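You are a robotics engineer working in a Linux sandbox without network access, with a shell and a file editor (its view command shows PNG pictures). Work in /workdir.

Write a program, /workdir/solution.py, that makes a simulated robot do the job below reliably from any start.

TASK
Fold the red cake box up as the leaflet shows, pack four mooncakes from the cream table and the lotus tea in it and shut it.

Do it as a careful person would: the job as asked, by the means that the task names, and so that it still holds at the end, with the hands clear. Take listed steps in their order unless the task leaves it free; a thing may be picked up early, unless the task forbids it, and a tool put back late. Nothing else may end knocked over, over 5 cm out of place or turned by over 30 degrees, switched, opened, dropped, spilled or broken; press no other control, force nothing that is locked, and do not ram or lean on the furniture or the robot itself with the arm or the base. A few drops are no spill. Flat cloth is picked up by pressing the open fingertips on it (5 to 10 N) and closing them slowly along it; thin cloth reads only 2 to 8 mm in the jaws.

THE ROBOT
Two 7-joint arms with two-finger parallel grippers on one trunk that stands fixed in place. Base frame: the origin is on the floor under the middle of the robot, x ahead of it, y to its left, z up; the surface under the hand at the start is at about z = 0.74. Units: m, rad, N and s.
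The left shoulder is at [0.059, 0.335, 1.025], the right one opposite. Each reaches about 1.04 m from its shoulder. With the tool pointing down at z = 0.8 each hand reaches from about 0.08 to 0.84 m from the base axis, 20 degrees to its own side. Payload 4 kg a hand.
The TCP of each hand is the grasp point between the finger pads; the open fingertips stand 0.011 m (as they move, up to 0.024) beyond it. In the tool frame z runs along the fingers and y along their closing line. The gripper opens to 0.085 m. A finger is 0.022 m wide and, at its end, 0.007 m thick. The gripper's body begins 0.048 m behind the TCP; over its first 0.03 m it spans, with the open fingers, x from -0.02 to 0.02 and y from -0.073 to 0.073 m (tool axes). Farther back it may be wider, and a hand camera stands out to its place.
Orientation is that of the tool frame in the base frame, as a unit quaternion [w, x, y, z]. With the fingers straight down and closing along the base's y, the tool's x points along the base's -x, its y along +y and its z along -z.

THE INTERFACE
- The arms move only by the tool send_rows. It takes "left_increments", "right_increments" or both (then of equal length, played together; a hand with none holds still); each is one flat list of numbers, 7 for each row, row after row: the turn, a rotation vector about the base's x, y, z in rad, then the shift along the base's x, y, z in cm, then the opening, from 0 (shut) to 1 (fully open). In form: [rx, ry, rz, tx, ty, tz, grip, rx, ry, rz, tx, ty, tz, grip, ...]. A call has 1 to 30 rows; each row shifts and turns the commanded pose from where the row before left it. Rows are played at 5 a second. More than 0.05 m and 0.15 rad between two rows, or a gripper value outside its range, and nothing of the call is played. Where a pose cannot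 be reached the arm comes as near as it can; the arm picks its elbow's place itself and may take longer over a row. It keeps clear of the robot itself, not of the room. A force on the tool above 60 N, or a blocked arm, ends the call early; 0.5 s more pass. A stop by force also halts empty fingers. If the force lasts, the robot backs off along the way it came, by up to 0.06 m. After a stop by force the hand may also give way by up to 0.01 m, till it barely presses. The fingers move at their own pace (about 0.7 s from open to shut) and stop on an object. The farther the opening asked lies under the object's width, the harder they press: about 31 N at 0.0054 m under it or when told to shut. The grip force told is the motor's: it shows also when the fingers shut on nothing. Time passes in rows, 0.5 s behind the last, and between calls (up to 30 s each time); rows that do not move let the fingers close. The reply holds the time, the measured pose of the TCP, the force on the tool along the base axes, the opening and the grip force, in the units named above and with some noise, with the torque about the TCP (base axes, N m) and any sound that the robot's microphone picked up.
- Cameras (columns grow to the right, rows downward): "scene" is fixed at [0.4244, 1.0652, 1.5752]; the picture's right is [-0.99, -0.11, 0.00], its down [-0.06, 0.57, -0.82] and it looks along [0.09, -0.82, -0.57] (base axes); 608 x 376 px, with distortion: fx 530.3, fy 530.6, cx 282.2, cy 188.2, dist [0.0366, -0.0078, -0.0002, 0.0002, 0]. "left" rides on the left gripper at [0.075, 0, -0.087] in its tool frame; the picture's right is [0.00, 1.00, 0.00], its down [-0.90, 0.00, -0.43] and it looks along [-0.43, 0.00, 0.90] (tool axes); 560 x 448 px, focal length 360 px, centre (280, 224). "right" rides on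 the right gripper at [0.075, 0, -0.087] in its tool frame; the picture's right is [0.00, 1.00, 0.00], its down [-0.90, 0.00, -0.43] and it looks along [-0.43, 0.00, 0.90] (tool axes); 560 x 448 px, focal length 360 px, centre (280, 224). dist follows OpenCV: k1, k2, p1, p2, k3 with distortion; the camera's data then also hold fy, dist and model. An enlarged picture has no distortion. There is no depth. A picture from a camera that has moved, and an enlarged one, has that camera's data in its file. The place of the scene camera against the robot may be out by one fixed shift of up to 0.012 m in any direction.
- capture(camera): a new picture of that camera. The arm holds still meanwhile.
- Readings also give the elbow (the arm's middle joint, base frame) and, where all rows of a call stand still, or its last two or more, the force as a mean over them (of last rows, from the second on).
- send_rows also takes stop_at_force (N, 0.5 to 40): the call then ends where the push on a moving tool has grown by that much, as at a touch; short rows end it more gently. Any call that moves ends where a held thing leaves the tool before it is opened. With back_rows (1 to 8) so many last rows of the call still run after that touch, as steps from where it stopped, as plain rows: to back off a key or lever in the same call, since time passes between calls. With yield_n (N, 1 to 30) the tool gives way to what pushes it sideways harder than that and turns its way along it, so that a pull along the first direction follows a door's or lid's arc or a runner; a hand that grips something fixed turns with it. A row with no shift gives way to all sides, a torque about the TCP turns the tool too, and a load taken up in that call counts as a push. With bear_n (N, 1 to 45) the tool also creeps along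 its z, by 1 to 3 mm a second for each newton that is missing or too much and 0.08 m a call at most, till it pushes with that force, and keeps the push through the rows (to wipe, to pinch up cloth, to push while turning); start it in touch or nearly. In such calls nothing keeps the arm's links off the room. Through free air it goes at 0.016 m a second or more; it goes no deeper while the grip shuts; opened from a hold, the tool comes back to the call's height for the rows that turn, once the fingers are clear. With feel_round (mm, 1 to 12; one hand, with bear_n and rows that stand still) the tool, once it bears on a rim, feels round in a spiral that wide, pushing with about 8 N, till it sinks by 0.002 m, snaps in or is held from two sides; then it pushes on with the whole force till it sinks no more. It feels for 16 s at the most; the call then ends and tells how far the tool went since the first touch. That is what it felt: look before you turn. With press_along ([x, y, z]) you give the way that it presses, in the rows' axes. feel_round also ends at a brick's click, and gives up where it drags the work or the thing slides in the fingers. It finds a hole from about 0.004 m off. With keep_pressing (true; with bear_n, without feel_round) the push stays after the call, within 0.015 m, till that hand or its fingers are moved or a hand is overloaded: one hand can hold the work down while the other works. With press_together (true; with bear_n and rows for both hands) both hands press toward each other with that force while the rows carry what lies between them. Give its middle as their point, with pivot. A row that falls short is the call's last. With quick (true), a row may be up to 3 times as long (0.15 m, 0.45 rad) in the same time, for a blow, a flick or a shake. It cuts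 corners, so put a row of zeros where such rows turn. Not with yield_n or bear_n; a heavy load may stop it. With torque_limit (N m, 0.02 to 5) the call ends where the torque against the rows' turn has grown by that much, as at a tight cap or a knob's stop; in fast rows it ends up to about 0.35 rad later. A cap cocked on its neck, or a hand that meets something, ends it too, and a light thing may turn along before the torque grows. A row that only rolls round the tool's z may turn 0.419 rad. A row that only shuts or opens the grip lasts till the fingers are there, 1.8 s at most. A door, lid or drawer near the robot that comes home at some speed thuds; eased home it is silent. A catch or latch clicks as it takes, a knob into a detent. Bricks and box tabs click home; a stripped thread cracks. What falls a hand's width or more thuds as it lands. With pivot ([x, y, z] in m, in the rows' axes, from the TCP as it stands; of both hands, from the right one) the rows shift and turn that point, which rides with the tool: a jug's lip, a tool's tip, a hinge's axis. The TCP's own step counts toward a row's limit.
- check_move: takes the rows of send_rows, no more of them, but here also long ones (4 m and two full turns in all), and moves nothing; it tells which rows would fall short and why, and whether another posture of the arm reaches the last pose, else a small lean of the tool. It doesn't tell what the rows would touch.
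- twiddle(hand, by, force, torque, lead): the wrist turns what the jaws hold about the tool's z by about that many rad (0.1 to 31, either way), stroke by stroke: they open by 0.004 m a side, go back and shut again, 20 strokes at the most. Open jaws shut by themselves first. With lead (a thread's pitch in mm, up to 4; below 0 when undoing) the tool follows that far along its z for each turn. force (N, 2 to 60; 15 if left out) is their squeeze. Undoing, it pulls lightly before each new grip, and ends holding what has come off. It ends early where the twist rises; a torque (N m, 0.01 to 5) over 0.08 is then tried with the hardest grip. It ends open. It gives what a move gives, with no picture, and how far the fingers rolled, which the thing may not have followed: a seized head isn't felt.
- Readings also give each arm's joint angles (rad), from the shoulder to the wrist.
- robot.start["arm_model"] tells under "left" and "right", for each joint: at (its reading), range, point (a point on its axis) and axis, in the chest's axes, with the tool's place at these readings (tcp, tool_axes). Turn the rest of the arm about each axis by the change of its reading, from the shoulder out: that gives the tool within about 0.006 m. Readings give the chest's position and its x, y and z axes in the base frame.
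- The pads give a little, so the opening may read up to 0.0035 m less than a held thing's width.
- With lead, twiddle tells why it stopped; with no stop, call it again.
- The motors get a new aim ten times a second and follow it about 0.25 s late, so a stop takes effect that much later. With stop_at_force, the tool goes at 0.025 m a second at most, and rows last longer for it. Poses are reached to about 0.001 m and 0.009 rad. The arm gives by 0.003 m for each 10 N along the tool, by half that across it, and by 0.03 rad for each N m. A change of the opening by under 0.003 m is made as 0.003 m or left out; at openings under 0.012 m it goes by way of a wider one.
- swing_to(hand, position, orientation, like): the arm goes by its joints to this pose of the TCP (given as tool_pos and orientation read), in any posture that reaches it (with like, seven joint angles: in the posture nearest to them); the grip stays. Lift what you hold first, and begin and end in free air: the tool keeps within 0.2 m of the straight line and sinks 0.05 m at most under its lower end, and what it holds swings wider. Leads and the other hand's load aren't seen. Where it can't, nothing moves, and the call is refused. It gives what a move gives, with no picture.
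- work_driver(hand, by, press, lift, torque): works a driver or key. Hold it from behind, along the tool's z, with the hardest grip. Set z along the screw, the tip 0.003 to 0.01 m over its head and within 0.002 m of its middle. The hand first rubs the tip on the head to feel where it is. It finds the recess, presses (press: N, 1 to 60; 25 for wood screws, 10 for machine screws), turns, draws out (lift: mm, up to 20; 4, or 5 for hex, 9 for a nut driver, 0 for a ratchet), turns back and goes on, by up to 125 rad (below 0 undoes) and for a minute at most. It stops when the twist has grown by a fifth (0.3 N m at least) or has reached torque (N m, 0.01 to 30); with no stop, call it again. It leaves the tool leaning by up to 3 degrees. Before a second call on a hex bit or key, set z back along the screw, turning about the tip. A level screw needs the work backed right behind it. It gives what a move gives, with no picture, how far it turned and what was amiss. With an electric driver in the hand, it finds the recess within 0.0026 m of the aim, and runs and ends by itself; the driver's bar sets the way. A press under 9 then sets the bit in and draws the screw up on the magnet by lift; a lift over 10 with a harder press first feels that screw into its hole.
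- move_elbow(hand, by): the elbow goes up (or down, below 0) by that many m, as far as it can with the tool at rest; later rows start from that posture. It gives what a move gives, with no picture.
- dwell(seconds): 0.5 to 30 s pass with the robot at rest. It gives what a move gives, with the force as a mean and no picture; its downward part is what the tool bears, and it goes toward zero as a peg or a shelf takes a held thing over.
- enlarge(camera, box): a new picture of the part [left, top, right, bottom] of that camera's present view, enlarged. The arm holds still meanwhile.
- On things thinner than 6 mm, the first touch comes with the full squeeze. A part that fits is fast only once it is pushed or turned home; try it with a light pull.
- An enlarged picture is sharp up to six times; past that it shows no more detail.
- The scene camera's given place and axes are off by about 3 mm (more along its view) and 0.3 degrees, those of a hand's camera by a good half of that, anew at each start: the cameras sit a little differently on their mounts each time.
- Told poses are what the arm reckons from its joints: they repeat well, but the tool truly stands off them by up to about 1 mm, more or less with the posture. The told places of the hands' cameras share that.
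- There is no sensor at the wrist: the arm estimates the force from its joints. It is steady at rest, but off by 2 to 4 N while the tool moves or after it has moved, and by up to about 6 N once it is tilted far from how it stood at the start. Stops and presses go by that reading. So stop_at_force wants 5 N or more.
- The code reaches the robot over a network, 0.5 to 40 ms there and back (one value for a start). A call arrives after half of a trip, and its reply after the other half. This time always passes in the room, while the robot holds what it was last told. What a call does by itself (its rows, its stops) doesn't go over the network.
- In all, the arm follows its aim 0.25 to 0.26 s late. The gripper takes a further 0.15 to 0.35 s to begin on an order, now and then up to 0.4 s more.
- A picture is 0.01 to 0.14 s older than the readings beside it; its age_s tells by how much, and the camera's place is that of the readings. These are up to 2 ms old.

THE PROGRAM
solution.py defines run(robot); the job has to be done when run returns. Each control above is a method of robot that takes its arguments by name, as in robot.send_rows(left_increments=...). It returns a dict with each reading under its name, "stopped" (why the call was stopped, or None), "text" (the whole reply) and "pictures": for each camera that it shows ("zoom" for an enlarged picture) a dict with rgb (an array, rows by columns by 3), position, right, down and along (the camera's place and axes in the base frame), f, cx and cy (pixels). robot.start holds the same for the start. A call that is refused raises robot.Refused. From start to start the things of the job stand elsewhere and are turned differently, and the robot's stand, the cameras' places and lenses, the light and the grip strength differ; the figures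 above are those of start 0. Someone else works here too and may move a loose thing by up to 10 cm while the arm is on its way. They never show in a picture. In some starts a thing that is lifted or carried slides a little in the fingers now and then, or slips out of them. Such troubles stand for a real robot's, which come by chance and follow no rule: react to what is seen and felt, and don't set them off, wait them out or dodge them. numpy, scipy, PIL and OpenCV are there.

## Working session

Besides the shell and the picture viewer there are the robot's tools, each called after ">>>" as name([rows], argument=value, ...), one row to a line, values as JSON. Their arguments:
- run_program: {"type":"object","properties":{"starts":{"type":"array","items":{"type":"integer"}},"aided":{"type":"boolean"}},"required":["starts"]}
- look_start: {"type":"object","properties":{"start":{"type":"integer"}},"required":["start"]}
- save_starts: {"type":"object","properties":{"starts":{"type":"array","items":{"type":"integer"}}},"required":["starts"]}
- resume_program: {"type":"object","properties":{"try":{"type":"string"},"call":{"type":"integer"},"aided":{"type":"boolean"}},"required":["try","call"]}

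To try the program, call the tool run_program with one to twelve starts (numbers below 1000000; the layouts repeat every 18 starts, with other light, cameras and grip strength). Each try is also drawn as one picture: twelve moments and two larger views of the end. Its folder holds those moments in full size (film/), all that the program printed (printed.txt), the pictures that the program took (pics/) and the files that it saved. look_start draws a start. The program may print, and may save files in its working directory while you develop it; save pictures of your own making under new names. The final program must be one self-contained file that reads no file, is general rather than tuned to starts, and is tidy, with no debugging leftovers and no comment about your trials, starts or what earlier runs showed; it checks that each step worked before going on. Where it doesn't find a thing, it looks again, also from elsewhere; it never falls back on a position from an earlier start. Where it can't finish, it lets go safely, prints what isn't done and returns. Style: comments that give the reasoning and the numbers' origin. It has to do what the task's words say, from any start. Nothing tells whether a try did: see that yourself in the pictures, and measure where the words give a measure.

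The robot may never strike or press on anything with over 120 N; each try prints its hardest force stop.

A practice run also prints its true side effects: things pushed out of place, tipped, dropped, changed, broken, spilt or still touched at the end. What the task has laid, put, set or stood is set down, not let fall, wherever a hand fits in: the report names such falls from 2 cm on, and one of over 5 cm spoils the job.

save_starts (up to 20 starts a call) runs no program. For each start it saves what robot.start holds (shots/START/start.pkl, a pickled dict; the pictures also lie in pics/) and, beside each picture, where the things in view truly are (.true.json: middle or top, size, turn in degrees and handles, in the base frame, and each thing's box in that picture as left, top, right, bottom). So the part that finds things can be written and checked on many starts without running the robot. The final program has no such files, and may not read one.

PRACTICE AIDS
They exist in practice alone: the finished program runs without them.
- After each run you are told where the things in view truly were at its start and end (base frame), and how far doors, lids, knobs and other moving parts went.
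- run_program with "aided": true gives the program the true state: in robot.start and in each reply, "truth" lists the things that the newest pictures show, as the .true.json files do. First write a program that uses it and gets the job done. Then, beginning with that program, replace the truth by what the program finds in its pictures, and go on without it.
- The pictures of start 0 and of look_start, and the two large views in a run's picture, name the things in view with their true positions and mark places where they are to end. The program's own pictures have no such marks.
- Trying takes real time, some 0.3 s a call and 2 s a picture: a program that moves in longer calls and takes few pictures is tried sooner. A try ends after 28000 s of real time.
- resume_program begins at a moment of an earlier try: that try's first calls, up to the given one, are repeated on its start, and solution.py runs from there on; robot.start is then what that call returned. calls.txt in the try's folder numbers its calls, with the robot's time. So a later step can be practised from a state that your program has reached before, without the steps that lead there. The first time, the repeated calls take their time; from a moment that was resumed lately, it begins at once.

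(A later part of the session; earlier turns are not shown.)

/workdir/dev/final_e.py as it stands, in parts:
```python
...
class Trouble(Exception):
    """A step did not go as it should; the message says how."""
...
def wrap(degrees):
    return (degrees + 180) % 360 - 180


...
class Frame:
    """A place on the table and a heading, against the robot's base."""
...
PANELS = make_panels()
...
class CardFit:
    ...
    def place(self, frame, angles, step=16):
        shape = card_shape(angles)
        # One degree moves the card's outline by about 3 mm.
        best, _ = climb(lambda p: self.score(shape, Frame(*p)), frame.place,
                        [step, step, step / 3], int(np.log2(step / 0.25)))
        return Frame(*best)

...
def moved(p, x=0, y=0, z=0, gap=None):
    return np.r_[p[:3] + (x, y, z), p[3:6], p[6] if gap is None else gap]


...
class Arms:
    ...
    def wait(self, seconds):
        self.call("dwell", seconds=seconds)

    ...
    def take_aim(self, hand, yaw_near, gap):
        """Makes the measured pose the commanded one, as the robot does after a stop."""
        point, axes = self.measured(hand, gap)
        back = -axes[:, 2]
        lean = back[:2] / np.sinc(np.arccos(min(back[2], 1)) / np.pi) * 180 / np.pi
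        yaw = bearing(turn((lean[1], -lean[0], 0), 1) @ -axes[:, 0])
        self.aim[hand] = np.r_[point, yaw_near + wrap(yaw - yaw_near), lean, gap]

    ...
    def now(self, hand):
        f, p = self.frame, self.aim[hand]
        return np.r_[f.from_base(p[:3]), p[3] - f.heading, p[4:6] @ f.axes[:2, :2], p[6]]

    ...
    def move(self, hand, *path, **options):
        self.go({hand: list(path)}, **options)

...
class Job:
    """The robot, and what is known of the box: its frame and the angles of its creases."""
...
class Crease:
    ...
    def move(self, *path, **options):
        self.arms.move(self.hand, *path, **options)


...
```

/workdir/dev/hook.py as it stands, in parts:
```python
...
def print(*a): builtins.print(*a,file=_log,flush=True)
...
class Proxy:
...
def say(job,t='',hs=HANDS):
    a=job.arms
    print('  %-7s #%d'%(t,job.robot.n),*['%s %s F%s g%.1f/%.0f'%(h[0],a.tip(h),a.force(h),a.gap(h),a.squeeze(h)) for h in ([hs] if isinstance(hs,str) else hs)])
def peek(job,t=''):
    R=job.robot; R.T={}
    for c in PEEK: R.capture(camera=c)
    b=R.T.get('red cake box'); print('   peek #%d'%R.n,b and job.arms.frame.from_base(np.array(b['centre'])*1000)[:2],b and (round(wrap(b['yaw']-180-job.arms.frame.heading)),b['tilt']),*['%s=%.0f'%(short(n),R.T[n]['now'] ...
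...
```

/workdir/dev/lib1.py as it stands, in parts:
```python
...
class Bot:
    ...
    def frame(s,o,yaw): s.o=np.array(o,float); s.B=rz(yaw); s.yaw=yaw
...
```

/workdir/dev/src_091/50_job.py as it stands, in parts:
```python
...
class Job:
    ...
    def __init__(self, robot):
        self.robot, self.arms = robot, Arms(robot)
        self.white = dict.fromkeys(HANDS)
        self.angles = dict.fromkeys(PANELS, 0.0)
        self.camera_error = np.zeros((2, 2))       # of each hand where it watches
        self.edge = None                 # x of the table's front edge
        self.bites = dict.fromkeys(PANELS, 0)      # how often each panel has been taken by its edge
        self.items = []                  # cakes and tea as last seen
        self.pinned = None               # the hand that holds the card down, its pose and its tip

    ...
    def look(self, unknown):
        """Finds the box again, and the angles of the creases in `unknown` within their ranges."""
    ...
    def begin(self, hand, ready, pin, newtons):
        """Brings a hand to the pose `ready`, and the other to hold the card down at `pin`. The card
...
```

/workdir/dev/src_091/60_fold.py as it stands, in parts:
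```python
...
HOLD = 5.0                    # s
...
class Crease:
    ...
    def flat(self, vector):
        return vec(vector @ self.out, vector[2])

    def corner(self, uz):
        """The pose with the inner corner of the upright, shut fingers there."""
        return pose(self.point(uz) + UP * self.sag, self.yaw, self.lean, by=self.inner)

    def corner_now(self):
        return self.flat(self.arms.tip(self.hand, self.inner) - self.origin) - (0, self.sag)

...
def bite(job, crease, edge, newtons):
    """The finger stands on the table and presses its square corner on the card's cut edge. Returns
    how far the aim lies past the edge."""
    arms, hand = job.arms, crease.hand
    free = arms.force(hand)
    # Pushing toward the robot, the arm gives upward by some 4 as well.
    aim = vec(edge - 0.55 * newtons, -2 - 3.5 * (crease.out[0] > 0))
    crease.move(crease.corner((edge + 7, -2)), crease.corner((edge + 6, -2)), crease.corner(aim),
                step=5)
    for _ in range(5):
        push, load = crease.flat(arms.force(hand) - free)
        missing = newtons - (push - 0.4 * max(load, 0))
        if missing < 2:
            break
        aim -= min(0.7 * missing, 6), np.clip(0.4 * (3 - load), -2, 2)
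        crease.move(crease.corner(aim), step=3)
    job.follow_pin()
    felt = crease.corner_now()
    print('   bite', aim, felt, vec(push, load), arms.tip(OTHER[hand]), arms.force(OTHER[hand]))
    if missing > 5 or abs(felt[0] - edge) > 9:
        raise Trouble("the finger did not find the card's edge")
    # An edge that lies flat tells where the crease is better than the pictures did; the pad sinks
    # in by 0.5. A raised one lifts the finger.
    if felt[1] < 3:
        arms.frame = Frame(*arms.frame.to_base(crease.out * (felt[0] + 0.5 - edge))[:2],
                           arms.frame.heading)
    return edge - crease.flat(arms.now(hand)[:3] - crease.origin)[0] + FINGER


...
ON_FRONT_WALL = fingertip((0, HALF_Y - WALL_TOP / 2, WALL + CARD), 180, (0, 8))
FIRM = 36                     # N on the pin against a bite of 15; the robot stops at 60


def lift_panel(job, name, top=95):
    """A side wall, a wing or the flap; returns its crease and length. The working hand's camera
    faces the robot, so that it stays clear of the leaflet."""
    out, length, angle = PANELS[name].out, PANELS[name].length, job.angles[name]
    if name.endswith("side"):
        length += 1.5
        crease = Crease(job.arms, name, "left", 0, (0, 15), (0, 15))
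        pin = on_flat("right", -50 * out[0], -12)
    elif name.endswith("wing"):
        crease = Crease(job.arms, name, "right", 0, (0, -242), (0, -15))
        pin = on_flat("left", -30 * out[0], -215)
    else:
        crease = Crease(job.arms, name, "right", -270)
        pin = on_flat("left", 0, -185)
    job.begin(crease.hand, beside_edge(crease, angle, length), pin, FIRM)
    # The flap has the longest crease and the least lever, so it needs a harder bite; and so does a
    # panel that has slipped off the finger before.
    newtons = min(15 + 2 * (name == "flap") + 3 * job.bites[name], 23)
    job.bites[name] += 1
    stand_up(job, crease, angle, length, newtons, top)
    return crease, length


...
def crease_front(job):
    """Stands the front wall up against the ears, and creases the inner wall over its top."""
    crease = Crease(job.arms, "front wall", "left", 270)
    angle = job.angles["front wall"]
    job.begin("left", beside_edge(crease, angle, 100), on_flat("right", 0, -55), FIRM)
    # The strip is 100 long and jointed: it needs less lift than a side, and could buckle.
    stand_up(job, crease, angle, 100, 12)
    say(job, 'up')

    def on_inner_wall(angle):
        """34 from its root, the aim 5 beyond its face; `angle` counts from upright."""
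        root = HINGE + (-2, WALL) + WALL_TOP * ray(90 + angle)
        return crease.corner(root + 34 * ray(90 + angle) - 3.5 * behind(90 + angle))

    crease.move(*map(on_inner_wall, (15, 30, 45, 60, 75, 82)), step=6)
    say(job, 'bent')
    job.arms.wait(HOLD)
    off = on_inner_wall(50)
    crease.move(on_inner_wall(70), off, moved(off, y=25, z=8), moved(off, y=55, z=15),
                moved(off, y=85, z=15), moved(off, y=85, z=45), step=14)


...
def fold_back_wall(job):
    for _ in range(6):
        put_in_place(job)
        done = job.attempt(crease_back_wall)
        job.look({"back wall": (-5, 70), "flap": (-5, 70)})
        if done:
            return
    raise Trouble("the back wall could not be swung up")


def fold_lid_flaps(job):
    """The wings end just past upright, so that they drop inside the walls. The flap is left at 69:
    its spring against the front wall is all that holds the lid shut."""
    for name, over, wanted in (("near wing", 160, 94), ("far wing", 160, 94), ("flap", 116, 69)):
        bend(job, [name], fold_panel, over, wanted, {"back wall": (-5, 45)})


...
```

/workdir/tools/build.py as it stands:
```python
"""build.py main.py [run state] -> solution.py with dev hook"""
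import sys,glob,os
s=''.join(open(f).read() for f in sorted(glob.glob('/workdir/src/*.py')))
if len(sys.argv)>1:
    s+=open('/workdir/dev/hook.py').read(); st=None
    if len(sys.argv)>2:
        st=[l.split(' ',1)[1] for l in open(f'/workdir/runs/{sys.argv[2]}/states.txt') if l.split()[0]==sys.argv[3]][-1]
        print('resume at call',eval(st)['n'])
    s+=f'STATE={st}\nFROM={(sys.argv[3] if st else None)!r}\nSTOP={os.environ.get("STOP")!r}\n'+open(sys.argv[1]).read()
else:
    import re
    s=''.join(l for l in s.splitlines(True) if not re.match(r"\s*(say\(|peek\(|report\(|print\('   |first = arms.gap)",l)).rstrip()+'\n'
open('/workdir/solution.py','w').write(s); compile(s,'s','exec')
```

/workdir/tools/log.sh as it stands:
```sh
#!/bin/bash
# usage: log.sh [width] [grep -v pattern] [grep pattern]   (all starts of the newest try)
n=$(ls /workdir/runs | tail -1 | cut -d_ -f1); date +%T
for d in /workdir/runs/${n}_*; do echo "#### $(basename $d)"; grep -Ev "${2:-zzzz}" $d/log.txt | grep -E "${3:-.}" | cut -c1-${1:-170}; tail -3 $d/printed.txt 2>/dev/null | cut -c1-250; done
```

```bash
cd /workdir; cat > dev/relax.py <<'E'
def run(robot):
    job=Job(Proxy(robot)); a=job.arms
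    job.robot.capture(camera='scene'); job.robot.capture(camera='right'); b=job.robot.T['red cake box']
    a.frame=Frame(b['centre'][0]*1000,b['centre'][1]*1000,wrap(b['yaw']-180))
    a.take_aim('right',-270,0); a.take_aim('left',180,0)
    say(job,'start'); peek(job)
    for dy in (-9,-9,-9.4):
        a.move('left',*[moved(a.now('left'),y=dy)]*3); say(job,'back'); peek(job)
E
python3 tools/build.py dev/relax.py; sed -n 118,156p runs/091_start536/calls.txt | tr '\n' ';' | sed 's/ s send_rows//g'; grep -h -E "push|roll|seat" runs/08[0-7]*/log.txt runs/079*/log.txt 2>/dev/null | cut -c1-130 | head -70
```

```text
118 226.4;119 227.6;120 228.7;121 229.8;122 230.9;123 234.2;124 236.0;125 238.2;126 238.2 s capture;127 238.2 s capture;128 242.5;129 244.0;130 245.5;131 247.2;132 248.1;133 248.8;134 250.3;135 254.0;136 258.8;137 260.3;138 263.4;139 264.6;140 266.5;141 267.6;142 269.5;143 273.6;144 275.6;145 277.0;146 278.4;147 279.1;148 282.2;149 283.5;150 285.0;151 285.9;152 286.6;153 288.8;154 290.1;155 291.7;156 293.4;  roll1   #115 l [45.  69.8 44.8] F[-1.5  5.8  9.7] g46.8/1 r [  0.6 -44.7   7.1] F[-2.7 -0.9 35.7] g0.0/28
  roll2   #116 l [46.  74.1 15.9] F[-0.2 -0.9  5.8] g27.6/1 r [  0.5 -44.7   7.1] F[-2.6 -0.8 35.6] g0.0/27
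  push-8  #117 l [46.  80.9 14.1] F[-1.  -0.2  7.3] g9.1/38 r [  0.5 -44.7   7.1] F[-2.3 -0.7 35.8] g0.0/28
  seat22  #125 l [46.8 85.3 13.8] F[-2.1  1.8  4.6] g9.1/38 r [-58.4  85.9  55. ] F[-0.4 -1.3 21.9] g0.0/30
  rolled  #348 l [-0.  56.2 83.3] F[0.2 5.9 1.7] g38.5/2 r [  0.  -54.4  54.9] F[ 0.3 -1.6  0.5] g70.7/1
  roll1   #135 l [43.3 68.  44.7] F[0.3 4.  5.9] g46.9/2 r [ -1.1 -43.9   6.9] F[-3.4 -1.8 35.4] g0.0/13
  roll2   #138 l [46.1 74.2 16.4] F[2.2 1.6 6.8] g28.7/3 r [ -0.2 -44.4   6.8] F[-6.9 -2.1 38.3] g0.0/12
  push-8  #139 l [45.2 77.9 12.7] F[0.6 1.1 3.6] g22.4/20 r [ -1.2 -43.9   6.8] F[-6.5 -1.8 37.8] g0.0/12
  push-4  #140 l [45.2 78.3 12.7] F[ 2.3 -2.9  3.5] g21.5/18 r [ -1.2 -43.9   6.8] F[-6.6 -1.9 38.1] g0.0/12
  push0   #141 l [45.1 79.6 12.7] F[ 1.4 -6.3  2.3] g19.5/19 r [ -1.3 -43.6   6.8] F[-6.4 -1.7 38. ] g0.0/12
  push4   #142 l [44.9 80.1 12.6] F[  2.4 -10.5   1.1] g18.5/17 r [ -1.3 -43.8   6.8] F[-5.5 -1.7 37.8] g0.0/12
  push8   #143 l [44.6 82.2 12.8] F[  0.6 -15.    1.6] g17.2/14 r [ -1.1 -42.3   7. ] F[-4.7  0.7 36.2] g0.0/12
  push12  #144 l [43.2 87.3 13. ] F[  1.1 -10.8   2.5] g9.6/13 r [ -0.7 -42.    6.8] F[-3.1  3.6 35.1] g0.0/12
  seat22  #152 l [46.3 82.4 11.7] F[1.5 0.4 3.9] g9.2/19 r [-58.7  83.5  54.1] F[ 0.1 -1.6 22.8] g0.0/12
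  rolled  #374 l [-0.4 55.9 83.7] F[ 0.5  4.7 -0.3] g38.9/1 r [  1.1 -53.9  54.3] F[-0.9 -3.8  1.4] g70.0/1
  roll1   #111 l [43.1 67.2 43.4] F[-2.9 -0.6  8.1] g47.2/3 r [ -1.2 -44.6   6.8] F[-3.4 -3.4 38. ] g0.0/28
  roll2   #113 l [46.  73.5 19.6] F[-0.6  0.2  9.4] g28.0/6 r [ -1.1 -44.6   6.8] F[-7.  -3.9 41.3] g0.0/28
  push-8  #114 l [45.8 81.  12.6] F[0.3 4.3 6.5] g13.6/27 r [ -1.4 -44.6   6.8] F[-7.1 -4.  41.5] g0.0/28
  push-4  #115 l [45.6 83.1 12.2] F[-1.   2.9  6.4] g9.1/25 r [ -1.3 -44.6   6.8] F[-7.1 -3.8 41.3] g0.0/28
  seat22  #122 l [45.7 83.1 12.2] F[0.2 1.2 5.8] g9.1/24 r [-58.3  84.4  54.8] F[-4.4 -2.6 21.4] g0.0/30
  seat33  #127 l [43.9 83.2  7.4] F[2.4 2.1 0.8] g9.1/38 r [-58.   83.9  54.6] F[-1.7 -2.9 33. ] g0.0/30
  rolled  #355 l [-0.  55.4 84.4] F[-0.   1.5  1.5] g38.7/2 r [  0.9 -53.5  54.3] F[-0.7 -3.9  3.9] g70.7/1
  roll1   #126 l [44.8 65.4 43.8] F[-1.3  2.2  9.7] g47.3/3 r [  0.9 -45.7   6.8] F[ 0.   0.5 36.1] g0.0/33
  roll2   #128 l [45.7 73.4 13.7] F[-0.4  0.1  1.2] g28.0/2 r [  1.9 -45.6   6.9] F[-2.7 -2.6 41.1] g0.0/34
  push-8  #129 l [44.7 81.7 10.7] F[-3.3  2.6  2.4] g9.2/25 r [  0.7 -45.6   6.9] F[-2.4 -2.2 40.7] g0.0/34
  seat22  #136 l [47.6 84.4 10.6] F[0.3 1.8 0.6] g9.2/25 r [-59.3  85.3  55.4] F[-1.  -3.2 21.3] g0.0/34
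  seat33  #142 l [45.7 82.6  9.4] F[ 0.6 -0.7 -1. ] g9.2/43 r [-58.5  92.6  49.4] F[-0.1  0.9 32.3] g0.0/34
  seat44  #149 l [46.1 83.5  9.8] F[0.3 1.8 0.7] g9.2/43 r [-58.   92.8  49. ] F[-0.6  1.4 36. ] g0.0/34
  rolled  #403 l [ 3.4 68.  87.6] F[-0.6 27.7 10.3] g44.7/30 r [  4.3 -66.2  53.9] F[ -1.3 -22.    7. ] g72.7/13
  rolled  #432 l [ 1.1 54.1 83.7] F[-1.7  5.2 -0.1] g38.0/1 r [ -0.4 -53.9  54.3] F[ 1.5 -4.   4.8] g70.7/2
  rolled  #461 l [ 0.7 54.  83.2] F[-1.   4.2  0.7] g38.0/1 r [  0.4 -54.3  54.9] F[ 1.2 -2.7  3.8] g70.5/1
  rolled  #488 l [ 0.2 53.5 84.3] F[1.2 4.3 1.4] g38.7/2 r [  0.5 -54.4  54.8] F[ 1.  -2.6  3.1] g70.5/1
  rolled  #515 l [-0.1 54.1 84.1] F[-2.   3.1 -0.6] g38.5/1 r [  0.1 -54.4  54.9] F[ 1.9 -3.5  2.8] g70.5/2
  roll1   #113 l [47.1 68.  47.4] F[-3.4  2.2 14.9] g48.0/4 r [  1.1 -45.    7.2] F[-3.5 -1.7 34.2] g0.0/20
  roll2   #114 l [47.5 74.  14.3] F[ 1.6 -3.1  4.6] g26.4/2 r [  1.  -45.    7.2] F[-3.2 -1.1 34.4] g0.0/20
  push-8  #115 l [47.1 81.7 11. ] F[2.  2.3 6.9] g9.2/30 r [  0.9 -45.1   7.2] F[-3.1 -1.1 34.2] g0.0/20
  seat22  #122 l [47.4 85.2 10.5] F[ 1.5 -0.2  6.1] g9.2/30 r [-59.2  85.5  55.1] F[-1.6 -4.6 21.8] g0.0/23
  seat33  #127 l [47.3 86.   8.2] F[4.  0.8 0.7] g9.2/30 r [-58.6  84.8  54.5] F[-1.2  0.8 28.2] g0.0/20
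  rolled  #382 l [ 0.4 54.5 82.9] F[-0.6  5.7  1.8] g38.8/2 r [  1.4 -54.4  54.3] F[-1.2 -2.6  0.4] g70.8/1
  roll1   #116 l [44.9 68.3 44.1] F[-2.9  3.4  7.1] g46.4/1 r [  0.5 -44.3   6.4] F[-1.  -0.1 32.1] g0.0/18
  roll2   #118 l [47.  74.5 17.8] F[1.4 1.8 6.8] g27.2/2 r [  0.5 -45.2   6.5] F[-1.8 -4.1 33.7] g0.0/18
  push-8  #119 l [46.5 78.4 15.6] F[-0.3  2.9 12.8] g22.1/24 r [  0.4 -44.3   6.5] F[-1.5 -4.1 33.8] g0.0/18
  push-4  #120 l [46.4 78.7 15.5] F[ 1.  -2.3  9.8] g21.1/23 r [  0.3 -44.3   6.5] F[-1.5 -3.9 33.7] g0.0/18
  push0   #121 l [46.5 79.6 15.3] F[ 1.3 -5.8  9.4] g19.8/25 r [  0.3 -44.2   6.5] F[-1.3 -3.7 33.6] g0.0/17
  push4   #122 l [46.4 80.4 15.5] F[  3.3 -10.9   7.7] g19.2/22 r [  0.3 -44.1   6.5] F[-1.1 -2.5 33.3] g0.0/18
  push8   #123 l [46.  81.9 15.6] F[  1.6 -13.2   8.4] g18.2/20 r [  0.4 -42.8   6.5] F[-0.3 -0.7 33.3] g0.0/18
  push12  #124 l [44.7 83.8 15.7] F[  1.8 -15.6   7.7] g17.6/17 r [  0.4 -42.2   6.5] F[ 1.8  2.3 31.2] g0.0/18
  push16  #125 l [44.2 87.  15.7] F[ -0.6 -17.3   7. ] g12.8/25 r [  0.5 -41.8   6.3] F[ 4.   5.6 30.9] g0.0/18
  push20  #126 l [43.2 89.2 15.3] F[ -0.5 -22.9   8.5] g9.9/26 r [  0.3 -42.1   6.7] F[ 3.2  8.  29.5] g0.0/18
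  seat22  #133 l [46.  84.6 14.7] F[ 1.1  2.7 10.3] g9.3/26 r [-58.1  85.3  53.8] F[ 0.1 -3.9 21. ] g0.0/22
  rolled  #357 l [ 0.  54.  81.4] F[-0.5  4.   2.1] g38.4/2 r [ -0.7 -52.3  54.2] F[ 3.3 -3.8  0.5] g70.7/1
  roll1   #116 l [44.1 66.8 43.6] F[-0.5  2.7  8.9] g46.3/2 r [  1.5 -45.    6.9] F[-2.9  1.7 33.7] g0.0/24
  roll2   #117 l [45.3 74.9 16.1] F[0.3 1.8 7.1] g27.6/2 r [  1.4 -45.    6.9] F[-2.4  1.  33.7] g0.0/24
  push-8  #118 l [44.6 83.5 10.4] F[-0.2  5.3  5. ] g9.1/26 r [  1.4 -45.    6.9] F[-2.5  1.  33.9] g0.0/24
  seat22  #126 l [45.  83.6 10.4] F[0.2 1.3 4.5] g9.1/25 r [-59.   84.1  55.3] F[-1.4 -0.5 21.6] g0.0/18
  rolled  #348 l [ 1.2 54.  82.8] F[1.2 3.9 0. ] g38.4/2 r [ -0.  -53.3  53.4] F[-1.8 -1.9  1.5] g71.5/1
  roll1   #115 l [45.3 67.7 42.9] F[-2.7  1.   3.7] g46.0/1 r [  3.2 -45.    7.7] F[ 0.1  0.9 35.4] g0.0/26
  roll2   #117 l [46.5 74.3 16.5] F[ 2.7 -0.6  0.4] g28.0/3 r [  4.  -45.1   7.6] F[ 2.4 -1.9 37. ] g0.0/26
  push-8  #118 l [45.5 78.5 13.4] F[-0.3  2.2  6.8] g20.4/36 r [  3.3 -44.8   7.6] F[ 2.5 -1.9 36.7] g0.0/26
  push-4  #119 l [46.  80.1 13.6] F[-0.1 -0.4  4.6] g16.8/35 r [  3.2 -44.8   7.6] F[ 2.5 -1.7 36.6] g0.0/26
  push0   #120 l [45.8 83.7 13.7] F[ 2.8 -1.   2. ] g9.2/36 r [  3.3 -44.7   7.6] F[ 2.5 -1.6 36.6] g0.0/26
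  seat22  #127 l [46.5 82.  13.3] F[0.4 1.1 0.9] g9.2/36 r [-58.7  83.4  54.6] F[-1.6 -3.3 22.2] g0.0/29
  rolled  #381 l [-0.1 54.  83.3] F[-0.2  3.6 -1.5] g38.4/1 r [ -0.5 -54.3  55.2] F[ 1.3 -2.5  3.4] g70.8/1
  roll1   #136 l [45.6 65.  43.6] F[-2.6  2.9  6.4] g48.0/3 r [  0.2 -44.5   7. ] F[-3.9 -2.8 36.4] g0.0/17
  roll2   #137 l [48.3 72.7 20.2] F[0.  5.1 9.2] g27.3/12 r [  0.1 -44.5   7. ] F[-3.8 -2.9 36.3] g0.0/17
  push-8  #138 l [48.2 79.2 14.8] F[0.  4.8 6. ] g15.2/18 r [ -0.  -44.5   7. ] F[-3.4 -2.4 35.9] g0.0/17
  push-4  #139 l [47.9 82.  13.5] F[1.1 4.1 5.1] g9.3/27 r [ -0.  -44.5   7. ] F[-3.7 -2.9 36.5] g0.0/17
  seat22  #147 l [48.  82.1 13. ] F[1.  2.8 4. ] g9.3/27 r [-60.2  82.9  55.7] F[-2.2 -1.4 22.5] g0.0/20
  seat33  #152 l [46.  82.5  6.7] F[ 1.   2.  -4.6] g9.3/27 r [-60.1  82.6  54.8] F[-2.1 -2.3 32.2] g0.0/21
  rolled  #418 l [ 0.9 52.1 82.7] F[0.4 4.2 0.3] g38.7/2 r [ -1.1 -53.3  56.2] F[-0.5 -2.6  2.2] g71.3/0
```

>>> resume_program(try="088_start429", call=121, aided=true)

```text
start 429: the program ran to its end; ended at 231 s after 9 calls; force stops 0; side effects: cake box is still touched; cake box front is still touched; cake box inner is still touched; picture: runs/095_start429/film.png
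truly, at the start (base frame, m): red cake box middle [0.485, 0.026, 0.741], turned 167.0 degrees; mooncake middle [0.574, -0.369, 0.753], turned -9.0 degrees; red cake box inside top [0.484, 0.024, 0.743], turned 167.0 degrees; mooncake middle [0.485, 0.33, 0.753], turned -94.0 degrees; mooncake middle [0.62, 0.336, 0.753], turned -96.0 degrees; mooncake middle [0.406, -0.37, 0.753], turned -49.0 degrees; lotus tea middle [0.694, -0.192, 0.754], turned 121.0 degrees; red cake box inner wall middle [0.522, 0.186, 0.741], turned to -0.0 degrees (shut 90.0, open 0.0); red cake box wall top middle [0.516, 0.16, 0.741], turned to -0.0 degrees (shut 90.0, open 0.0); red cake box front wall middle [0.51, 0.133, 0.741], turned to -0.0 degrees (shut 90.0, open 0.0); red cake box right front ear middle [0.383, 0.165, 0.741], turned to -0.0 degrees (shut 90.0, open 0.0); red cake box left lid wing middle [0.552, -0.216, 0.741], turned to 0.0 degrees (shut 90.0, open 0.0); red cake box lid middle [0.435, -0.185, 0.741], turned to 0.0 degrees (shut 90.0, open 0.0); red cake box lid flap middle [0.412, -0.283, 0.741], turned to 0.0 degrees (shut 90.0, open 0.0); red cake box left front ear middle [0.637, 0.105, 0.741], turned to -0.0 degrees (shut 90.0, open 0.0); red cake box back wall middle [0.459, -0.082, 0.741], turned to -0.0 degrees (shut 90.0, open 0.0)
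truly, at the end (base frame, m): red cake box middle [0.497, 0.013, 0.741], turned -180.0 degrees; mooncake middle [0.574, -0.369, 0.753], turned -9.0 degrees; red cake box inside top [0.497, 0.011, 0.743], turned -180.0 degrees; mooncake middle [0.406, -0.37, 0.753], turned -49.0 degrees; lotus tea middle [0.694, -0.192, 0.754], turned 121.0 degrees; red cake box left front ear middle [0.575, 0.096, 0.766], turned to 91.3 degrees (shut 90.0, open 0.0); red cake box wall top middle [0.497, 0.096, 0.791], turned to 71.0 degrees (shut 90.0, open 0.0); red cake box inner wall middle [0.497, 0.089, 0.768], turned to 100.3 degrees (shut 90.0, open 0.0); red cake box front wall middle [0.497, 0.099, 0.766], turned to 90.6 degrees (shut 90.0, open 0.0); red cake box back wall middle [0.498, -0.098, 0.742], turned to 0.0 degrees (shut 90.0, open 0.0); red cake box left side middle [0.605, 0.013, 0.766], turned to 88.2 degrees (shut 90.0, open 0.0); red cake box left back ear middle [0.608, -0.097, 0.765], turned to -6.9 degrees (shut 90.0, open 0.0); red cake box right side middle [0.39, 0.013, 0.766], turned to 88.2 degrees (shut 90.0, open 0.0); red cake box right back ear middle [0.388, -0.097, 0.765], turned to -5.7 degrees (shut 90.0, open 0.0); red cake box right front ear middle [0.419, 0.095, 0.766], turned to 91.2 degrees (shut 90.0, open 0.0); red cake box lid middle [0.498, -0.203, 0.742], turned to -0.0 degrees (shut 90.0, open 0.0)
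truly, parts that move: red cake box inner wall turns from 90 (shut) to 0 (open) degrees: -0 at the start, -0 to 100.3 on the way, 100.3 at the end; red cake box wall top turns from 90 (shut) to 0 (open) degrees: -0 at the start, -0 to 74.7 on the way, 71 at the end; red cake box front wall turns from 90 (shut) to 0 (open) degrees: -0 at the start, -0 to 90.6 on the way, 90.6 at the end; red cake box right front ear turns from 90 (shut) to 0 (open) degrees: -0 at the start, -0 to 91.2 on the way, 91.2 at the end; red cake box left lid wing turns from 90 (shut) to 0 (open) degrees: 0 at the start, 0 to 0 on the way, 0 at the end; red cake box lid turns from 90 (shut) to 0 (open) degrees: 0 at the start, 0 to 0 on the way, -0 at the end; red cake box lid flap turns from 90 (shut) to 0 (open) degrees: 0 at the start, 0 to 0 on the way, 0 at the end; red cake box left front ear turns from 90 (shut) to 0 (open) degrees: -0 at the start, -0 to 91.3 on the way, 91.3 at the end
```

```bash
cd /workdir; tools/log.sh 200; cp dev/final_e.py solution.py
```

```text
02:01:58
#### 095_start429
  start   #2 l [49.4 81.7 26.9] F[ -1.7 -26.2  22.7] g13.7/30 r [  2.3 -46.2   6.8] F[ 3.5  5.6 34.5] g0.0/20
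   peek #3 [0. 0.] (0, 0) fw=89 wt=75 iw=96 bw=0 l=-0 fs=89 ffe=90 fbe=-7 ns=89 nfe=90 nbe=-6
  back    #4 l [49.4 81.9 26.9] F[ -2.1 -14.6  24.7] g13.3/30 r [  2.3 -46.1   6.8] F[ 3.5  5.4 34.5] g0.0/20
   peek #5 [0. 0.] (0, 0) fw=89 wt=74 iw=96 bw=0 l=-0 fs=89 ffe=90 fbe=-7 ns=89 nfe=90 nbe=-6
  back    #6 l [49.4 81.9 26.9] F[-6.1 -2.9 28. ] g13.3/30 r [  2.3 -46.    6.8] F[ 3.7  5.3 34.4] g0.0/20
   peek #7 [0. 0.] (0, 0) fw=89 wt=74 iw=97 bw=0 l=-0 fs=89 ffe=90 fbe=-7 ns=89 nfe=90 nbe=-6
  back    #8 l [49.6 81.3 26.7] F[-6.5  7.1 30.2] g12.9/30 r [  2.2 -46.    6.8] F[ 3.6  5.1 34.3] g0.0/20
   peek #9 [0. 0.] (0, 0) fw=91 wt=71 iw=100 bw=0 l=-0 fs=88 ffe=91 fbe=-7 ns=88 nfe=91 nbe=-6
```

```bash
cd /workdir; python3 - <<'E'
import re
p='src/60_fold.py'; s=open(p).read()
def rep(a,b):
    global s
    assert s.count(a)==1,a
    s=s.replace(a,b)
rep("""        if missing < 2:
            break
        aim -= min""","""        if missing < 2 or crease.corner_now()[0] < edge - 9:
            break
        aim -= min""")
rep('''def lift_panel(job, name, top=95):
    """A side wall, a wing or the flap; returns its crease and length. The working hand's camera
    faces the robot, so that it stays clear of the leaflet."""
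    out, length, angle = PANELS[name].out, PANELS[name].length, job.angles[name]
''','''def expect(job, name):
    """Counts a try at lifting a panel, and returns the angle to meet it at. From above, a flat one
    can look raised by up to 45 degrees, so every second try takes such a one for flat."""
    job.lifts[name] += 1
    return 0 if job.lifts[name] % 2 == 0 and job.angles[name] < 45 else job.angles[name]


def lift_panel(job, name, top=95):
    """A side wall, a wing or the flap; returns its crease and length. The working hand's camera
    faces the robot, so that it stays clear of the leaflet."""
    out, length, angle = PANELS[name].out, PANELS[name].length, expect(job, name)
''')
rep("""    newtons = min(15 + 2 * (name == "flap") + 3 * job.bites[name], 23)
    job.bites[name] += 1
""","""    newtons = min((20 if name == "flap" else 15) + 3 * (job.lifts[name] - 1), 23)
""")
rep("""    angle = job.angles["front wall"]
    job.begin("left", beside_edge""","""    angle = expect(job, "front wall")
    job.begin("left", beside_edge""")
rep("""        if done:
            return
    raise Trouble("the back wall could""","""        if done:
            job.lifts["flap"] = 0
            return
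    raise Trouble("the back wall could""")
rep("FIRM = 36                     # N on the pin against a bite of 15; the robot stops at 60","FIRM = 36                     # N on the pin against a bite of 15 to 23; the robot stops at 60")
open(p,'w').write(s)
p='src/50_job.py'; s=open(p).read()
rep("self.bites = dict.fromkeys(PANELS, 0)      # how often each panel has been taken by its edge","self.lifts = dict.fromkeys(PANELS, 0)      # the tries at lifting each panel by its edge")
open(p,'w').write(s)
E
grep -n "bites" src/*.py dev/hook.py
cat > dev/bite2.py <<'E'
def setup(robot):
    job=Job(Proxy(robot)); a=job.arms
    job.robot.capture(camera='scene'); job.robot.capture(camera='right'); job.robot.capture(camera='left'); b=job.robot.T['red cake box']
    a.frame=Frame(b['centre'][0]*1000,b['centre'][1]*1000-2,wrap(b['yaw']-180)); job.edge=a.frame.place[0]-180
    job.angles.update({"near side":89,"far side":89,"near front ear":90,"far front ear":90,"near back ear":90,"far back ear":90,"front wall":90,"wall top":90,"inner wall":90})
    a.take_aim('right',-270,0); a.take_aim('left',270,0)
    job.look({"back wall": (-5, 70), "flap": (-5, 70)})
    return job
def run(robot):
    job=setup(robot); a=job.arms
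    fold_back_wall(job)          # starts from a flat flap that is read as raised
    print('== wing left half raised, then taken for flat')
    crease,length=lift_panel(job,"near wing",top=62); a.wait(HOLD)
    crease.move(crease.corner((length+10,30)),crease.corner((length+10,90)),step=15)
    job.look({"near wing":(-5,125)})
    job.lifts["flap"]=1          # and the raised flap taken for flat
    fold_lid_flaps(job)
    say(job,'end'); peek(job)
E
python3 tools/build.py dev/bite2.py
```

```text
(no output)
```

>>> resume_program(try="091_start524", call=182, aided=true)

```text
start 524: the program ran to its end; ended at 651 s after 176 calls; force stops 0; side effects: none; picture: runs/096_start524/film.png
truly, at the start (base frame, m): red cake box middle [0.515, 0.061, 0.741], turned 158.0 degrees; mooncake middle [0.476, -0.367, 0.753], turned -21.0 degrees; red cake box inside top [0.514, 0.06, 0.743], turned 158.0 degrees; mooncake middle [0.594, -0.319, 0.753], turned -9.0 degrees; mooncake middle [0.529, 0.374, 0.753], turned -43.0 degrees; mooncake middle [0.381, 0.288, 0.753], turned -111.0 degrees; lotus tea middle [0.764, -0.411, 0.754], turned 40.0 degrees; red cake box left lid wing middle [0.543, -0.188, 0.741], turned to 0.0 degrees (shut 90.0, open 0.0); red cake box lid middle [0.433, -0.139, 0.741], turned to 0.0 degrees (shut 90.0, open 0.0); red cake box lid flap middle [0.394, -0.232, 0.741], turned to 0.0 degrees (shut 90.0, open 0.0); red cake box front wall middle [0.557, 0.164, 0.741], turned to -0.0 degrees (shut 90.0, open 0.0); red cake box wall top middle [0.568, 0.189, 0.741], turned to -0.0 degrees (shut 90.0, open 0.0); red cake box inner wall middle [0.578, 0.214, 0.741], turned to -0.0 degrees (shut 90.0, open 0.0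); red cake box left back ear middle [0.594, -0.09, 0.741], turned to 0.0 degrees (shut 90.0, open 0.0); red cake box right front ear middle [0.437, 0.215, 0.741], turned to -0.0 degrees (shut 90.0, open 0.0); red cake box back wall middle [0.473, -0.041, 0.741], turned to -0.0 degrees (shut 90.0, open 0.0)
truly, at the end (base frame, m): red cake box middle [0.509, 0.081, 0.741], turned 179.0 degrees; mooncake middle [0.476, -0.367, 0.753], turned -21.0 degrees; red cake box inside top [0.509, 0.079, 0.743], turned 179.0 degrees; mooncake middle [0.594, -0.319, 0.753], turned -9.0 degrees; mooncake middle [0.529, 0.374, 0.753], turned -43.0 degrees; mooncake middle [0.381, 0.288, 0.753], turned -111.0 degrees; lotus tea middle [0.764, -0.411, 0.754], turned 40.0 degrees; red cake box lid flap middle [0.504, -0.217, 0.799], turned to 67.1 degrees (shut 90.0, open 0.0); red cake box wall top middle [0.51, 0.165, 0.789], turned to 92.1 degrees (shut 90.0, open 0.0); red cake box front wall middle [0.51, 0.168, 0.766], turned to 89.4 degrees (shut 90.0, open 0.0); red cake box inner wall middle [0.51, 0.161, 0.766], turned to 87.0 degrees (shut 90.0, open 0.0); red cake box left lid wing middle [0.607, -0.134, 0.784], turned to 93.5 degrees (shut 90.0, open 0.0); red cake box right lid wing middle [0.405, -0.131, 0.784], turned to 92.8 degrees (shut 90.0, open 0.0); red cake box lid middle [0.506, -0.133, 0.765], turned to -0.5 degrees (shut 90.0, open 0.0); red cake box right side middle [0.402, 0.083, 0.766], turned to 89.4 degrees (shut 90.0, open 0.0); red cake box left side middle [0.616, 0.08, 0.766], turned to 89.4 degrees (shut 90.0, open 0.0)
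truly, parts that move: red cake box left lid wing turns from 90 (shut) to 0 (open) degrees: 0 at the start, 0 to 160.3 on the way, 93.5 at the end; red cake box lid turns from 90 (shut) to 0 (open) degrees: 0 at the start, -1.4 to 0.9 on the way, -0.5 at the end; red cake box lid flap turns from 90 (shut) to 0 (open) degrees: 0 at the start, -4.1 to 116.9 on the way, 67.1 at the end; red cake box front wall turns from 90 (shut) to 0 (open) degrees: -0 at the start, -0 to 89.4 on the way, 89.4 at the end; red cake box wall top turns from 90 (shut) to 0 (open) degrees: -0 at the start, -0 to 92.2 on the way, 92.1 at the end; red cake box inner wall turns from 90 (shut) to 0 (open) degrees: -0 at the start, -0 to 87 on the way, 87 at the end; red cake box left back ear turns from 90 (shut) to 0 (open) degrees: 0 at the start, 0 to 90.9 on the way, 90.7 at the end; red cake box right front ear turns from 90 (shut) to 0 (open) degrees: -0 at the start, -0 to -0 on the way, -0 at the end
```

```bash
cd /workdir; tools/log.sh 170; cp dev/final_e.py solution.py
```

```text
02:10:15
#### 096_start524
look #6 t=341 p5 [503.   61.5  -2. ] err[-1.  -1.5  0. ] bw=-2/0 f=21/0
  tab     #15 l [   0.9 -195.6    6. ] F[-3.1  2.7 30.9] g0.0/29 r [  -0.8 -358.    90.4] F[ 1.6 -0.2 -2.4] g0.0/31
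   peek #16 [0.9 1.5] (0, 0) bw=-0 l=0 f=0 fs=90 fw=0 fbe=91 ns=90 nw=0 nbe=91
  grip    #22 l [  1.1 -25.2   6. ] F[-3.1  1.6 23.4] g0.0/29 r [  -0.1 -310.2   17.8] F[ 1.3 -0.5 -1.1] g0.0/31
   peek #23 [0.9 1.5] (0, 0) fw=89 wt=92 iw=87 bw=0 f=0 fs=90 fbe=91 ns=90 nbe=91
Trouble in crease_back_wall: the jaws missed the flap
look #27 t=378 p9 [503.2  62.5  -2.3] err[-0.8 -1.5 -0.3] bw=-2/? f=16/0
   bite [22.  -2.7] [39.5 -0.5] [22.7  3.4] [   1.7 -195.3    5.9] [-3.8  6.9 31.7]
  first   #37 r [  -0.3 -342.8   18.5] F[ -1.4 -20.4   2.2] g0.0/29
   bite [24.1 -1.7] [38.7 -0.4] [24.1  1.5] [   1.7 -195.3    6. ] [-3.8  8.  31.7]
  tab     #43 l [   1.8 -196.2    6. ] F[-3.6  7.7 31.4] g0.0/29 r [  -0.4 -356.8   91. ] F[ 1.5  1.1 -3.3] g0.0/32
   peek #44 [ 0.7 -0.2] (0, 0) iw=87 bw=-0 l=0 f=40 fs=90 fw=0 fbe=91 ns=90 nw=0 nbe=91
  grip    #51 l [  0.3 -25.    6.2] F[-0.8 -0.  23.4] g0.0/29 r [  -0.8 -308.    18.3] F[ 1.8  0.4 -0.6] g2.7/33
   peek #52 [ 0.7 -0.2] (0, 0) fw=89 wt=92 iw=87 bw=0 f=51 fs=90 fbe=91 ns=90 nbe=91
  top     #54 l [  0.6 -25.3   8.3] F[-1.2 -0.1 25.9] g0.0/29 r [  0.6 -47.8 230.2] F[  2.6  -7.1 -15.3] g3.3/34
   peek #55 [ 1.7 -0.1] (0, 1) fw=89 wt=92 iw=87 bw=91 f=-4 fs=90 fbe=91 ns=90 nbe=91
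  flat    #58 l [  0.9 -27.3   6.2] F[ 1.3 -3.2 21.8] g0.0/29 r [   0.6 -310.9   23.3] F[-0.3  0.2  1. ] g2.7/34
   peek #59 [ 1.8 -2.1] (0, 0) fw=89 wt=92 iw=87 bw=3 f=50 fs=90 fbe=91 ns=90 nbe=91
  free    #61 l [  1.  -26.8   6. ] F[ 1.  -2.6 21.8] g0.0/28 r [  -1.2 -370.1  105.9] F[ 1.6  1.7 -2.3] g33.9/0
   peek #62 [ 1.8 -2.1] (0, 0) fw=89 wt=92 iw=87 bw=5 f=19 fs=90 fbe=91 ns=90 nbe=91
look #66 t=453 p16 [506.3  66.2  -2.2] err[ 0.3 -0.8 -0.2] bw=2/? f=24/19
== wing left half raised, then taken for flat
   bite [30.5 -1. ] [41.3 -0.2] [17.7  3.6] [  30.8 -223.9    5.9] [-2.8  1.5 32.5]
  first   #76 r [-149.1 -240.4   17.1] F[-14.5   2.   -1.2] g0.0/29
   bite [29.9 -1.7] [40.1 -0. ] [16.8  4.8] [  32.1 -223.9    6. ] [-0.6 -0.4 31.2]
look #86 t=490 p18 [505.6  66.2  -2. ] err[-0.4 -0.8 -0. ] (f 19) nw=34/36
   bite [24.6 -2. ] [27.4 -0. ] [6.1 2.4] [  30.5 -224.8    6. ] [-2.3  1.8 32.5]
Trouble in fold_panel: the finger did not find the card's edge
look #99 t=512 p20 [505.7  65.5  -0.7] err[-1.3 -2.5 -0.7] bw=8/? (f 19) nw=47/37
   over 160 aim 164 is 158.1 [-28.3  13. ] [-0.5 -0.7  5.4] [505.7  65.5  -0.7]
   over 160 aim 167 is 160.0 [-28.6  12. ] [-0.6 -0.   5.1] [505.7  65.5  -0.7]
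   off [('right', array([0.6, 2.9, 1.8]))]
look #116 t=547 p22 [505.9  66.   -0.3] err[-1.1 -2.  -0.3] bw=8/? (f 19) nw=96/93
   bite [29.8 -4.2] [40.8 -0. ] [18.4  2.8] [ -28.7 -223.7    5.9] [-2.1  2.  33.6]
  first   #126 r [ 147.3 -243.7   20.9] F[15.6  2.4  0.1] g0.0/29
   bite [29.4 -4.6] [39.4 -0.1] [17.6  1.9] [ -29.5 -223.7    5.9] [-2.2  1.9 33.6]
   over 160 aim 164 is 160.6 [-26.4  10.9] [1.9 0.2 5. ] [505.9  65.9  -0.3]
look #137 t=589 p24 [505.7  66.4  -0.2] err[-1.3 -1.6 -0.2] bw=8/? (f 19) fw=94/94
   bite [19.2  0.5] [35.3  3.1] [24.7  7.4] [   0.3 -194.9    6.1] [-1.7  0.9 33.8]
  first   #148 r [  -1.  -326.6   14.5] F[ 1.3 -4.4 -3.6] g0.0/29
   bite [15.1  2. ] [17.1  2.7] [5.7 1.2] [   0.3 -194.9    6.1] [-2.   1.3 34.8]
Trouble in fold_panel: the finger did not find the card's edge
look #158 t=617 p26 [508.3  80.   -0.8] err[-0.7 -1.   0.2] bw=9/? f=30/26
   off [('right', array([-2. ,  1.6, -0.6]))]
   over 116 aim 120 is 114.0 [-9.9 25.9] [ 0.6 -7.   2. ] [508.4  80.   -0.8]
   over 116 aim 123 is 117.0 [-11.2  25.4] [ 0.6 -6.8  2.2] [508.4  80.   -0.8]
look #175 t=650 p28 [508.4  80.2  -0.8] err[-0.6 -0.8  0.2] bw=10/? f=70/67
  end     #175 l [ -0.1  95.3 296.3] F[-0.2  0.7  0.3] g0.0/28 r [   0.8 -256.9  295.1] F[ 0.6 -0.2 -2.2] g0.0/31
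   peek #176 [0.6 0.8] (0, 0) fw=89 wt=92 iw=87 l=-0 f=67 fs=89 fw=94 ns=89 nw=93
```

```bash
cd /workdir; python3 - <<'E'
p='src/60_fold.py'; s=open(p).read()
a="""            job.lifts["flap"] = 0
"""
b="""            # Held at 50 degrees in the jaws, the flap keeps 20 of them, however flat it may look.
            job.lifts["flap"], job.angles["flap"] = 0, max(job.angles["flap"], 20)
"""
assert s.count(a)==1
open(p,'w').write(s.replace(a,b))
E
python3 tools/build.py; python3 tools/names.py; awk 'length>100' solution.py; cp solution.py dev/final_f.py; rm -rf dev/src_097; cp -r src dev/src_097; md5sum solution.py; diff dev/final_e.py solution.py; grep -n "print(\|open(" solution.py
```

```text
undefined set()
unused {'run', '__init__', '_'}
202af92a21ace512c2b562ee148c4906  solution.py
635c635
<         self.bites = dict.fromkeys(PANELS, 0)      # how often each panel has been taken by its edge
---
>         self.lifts = dict.fromkeys(PANELS, 0)      # the tries at lifting each panel by its edge
914c914
<         if missing < 2:
---
>         if missing < 2 or crease.corner_now()[0] < edge - 9:
988c988,995
< FIRM = 36                     # N on the pin against a bite of 15; the robot stops at 60
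---
> FIRM = 36                     # N on the pin against a bite of 15 to 23; the robot stops at 60
> 
> 
> def expect(job, name):
>     """Counts a try at lifting a panel, and returns the angle to meet it at. From above, a flat one
>     can look raised by up to 45 degrees, so every second try takes such a one for flat."""
>     job.lifts[name] += 1
>     return 0 if job.lifts[name] % 2 == 0 and job.angles[name] < 45 else job.angles[name]
994c1001
<     out, length, angle = PANELS[name].out, PANELS[name].length, job.angles[name]
---
>     out, length, angle = PANELS[name].out, PANELS[name].length, expect(job, name)
1008,1009c1015
<     newtons = min(15 + 2 * (name == "flap") + 3 * job.bites[name], 23)
<     job.bites[name] += 1
---
>     newtons = min((20 if name == "flap" else 15) + 3 * (job.lifts[name] - 1), 23)
1079c1085
<     angle = job.angles["front wall"]
---
>     angle = expect(job, "front wall")
1253a1260,1261
>             # Held at 50 degrees in the jaws, the flap keeps 20 of them, however flat it may look.
>             job.lifts["flap"], job.angles["flap"] = 0, max(job.angles["flap"], 20)
725:            print(f"Trouble in {step.__name__}: {trouble}")
1647:            print(f"Giving up, as {trouble}. Not done: {', '.join(name for name, _ in STEPS[k:])}.")
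1650:        print("The box is folded, packed and shut.")
```

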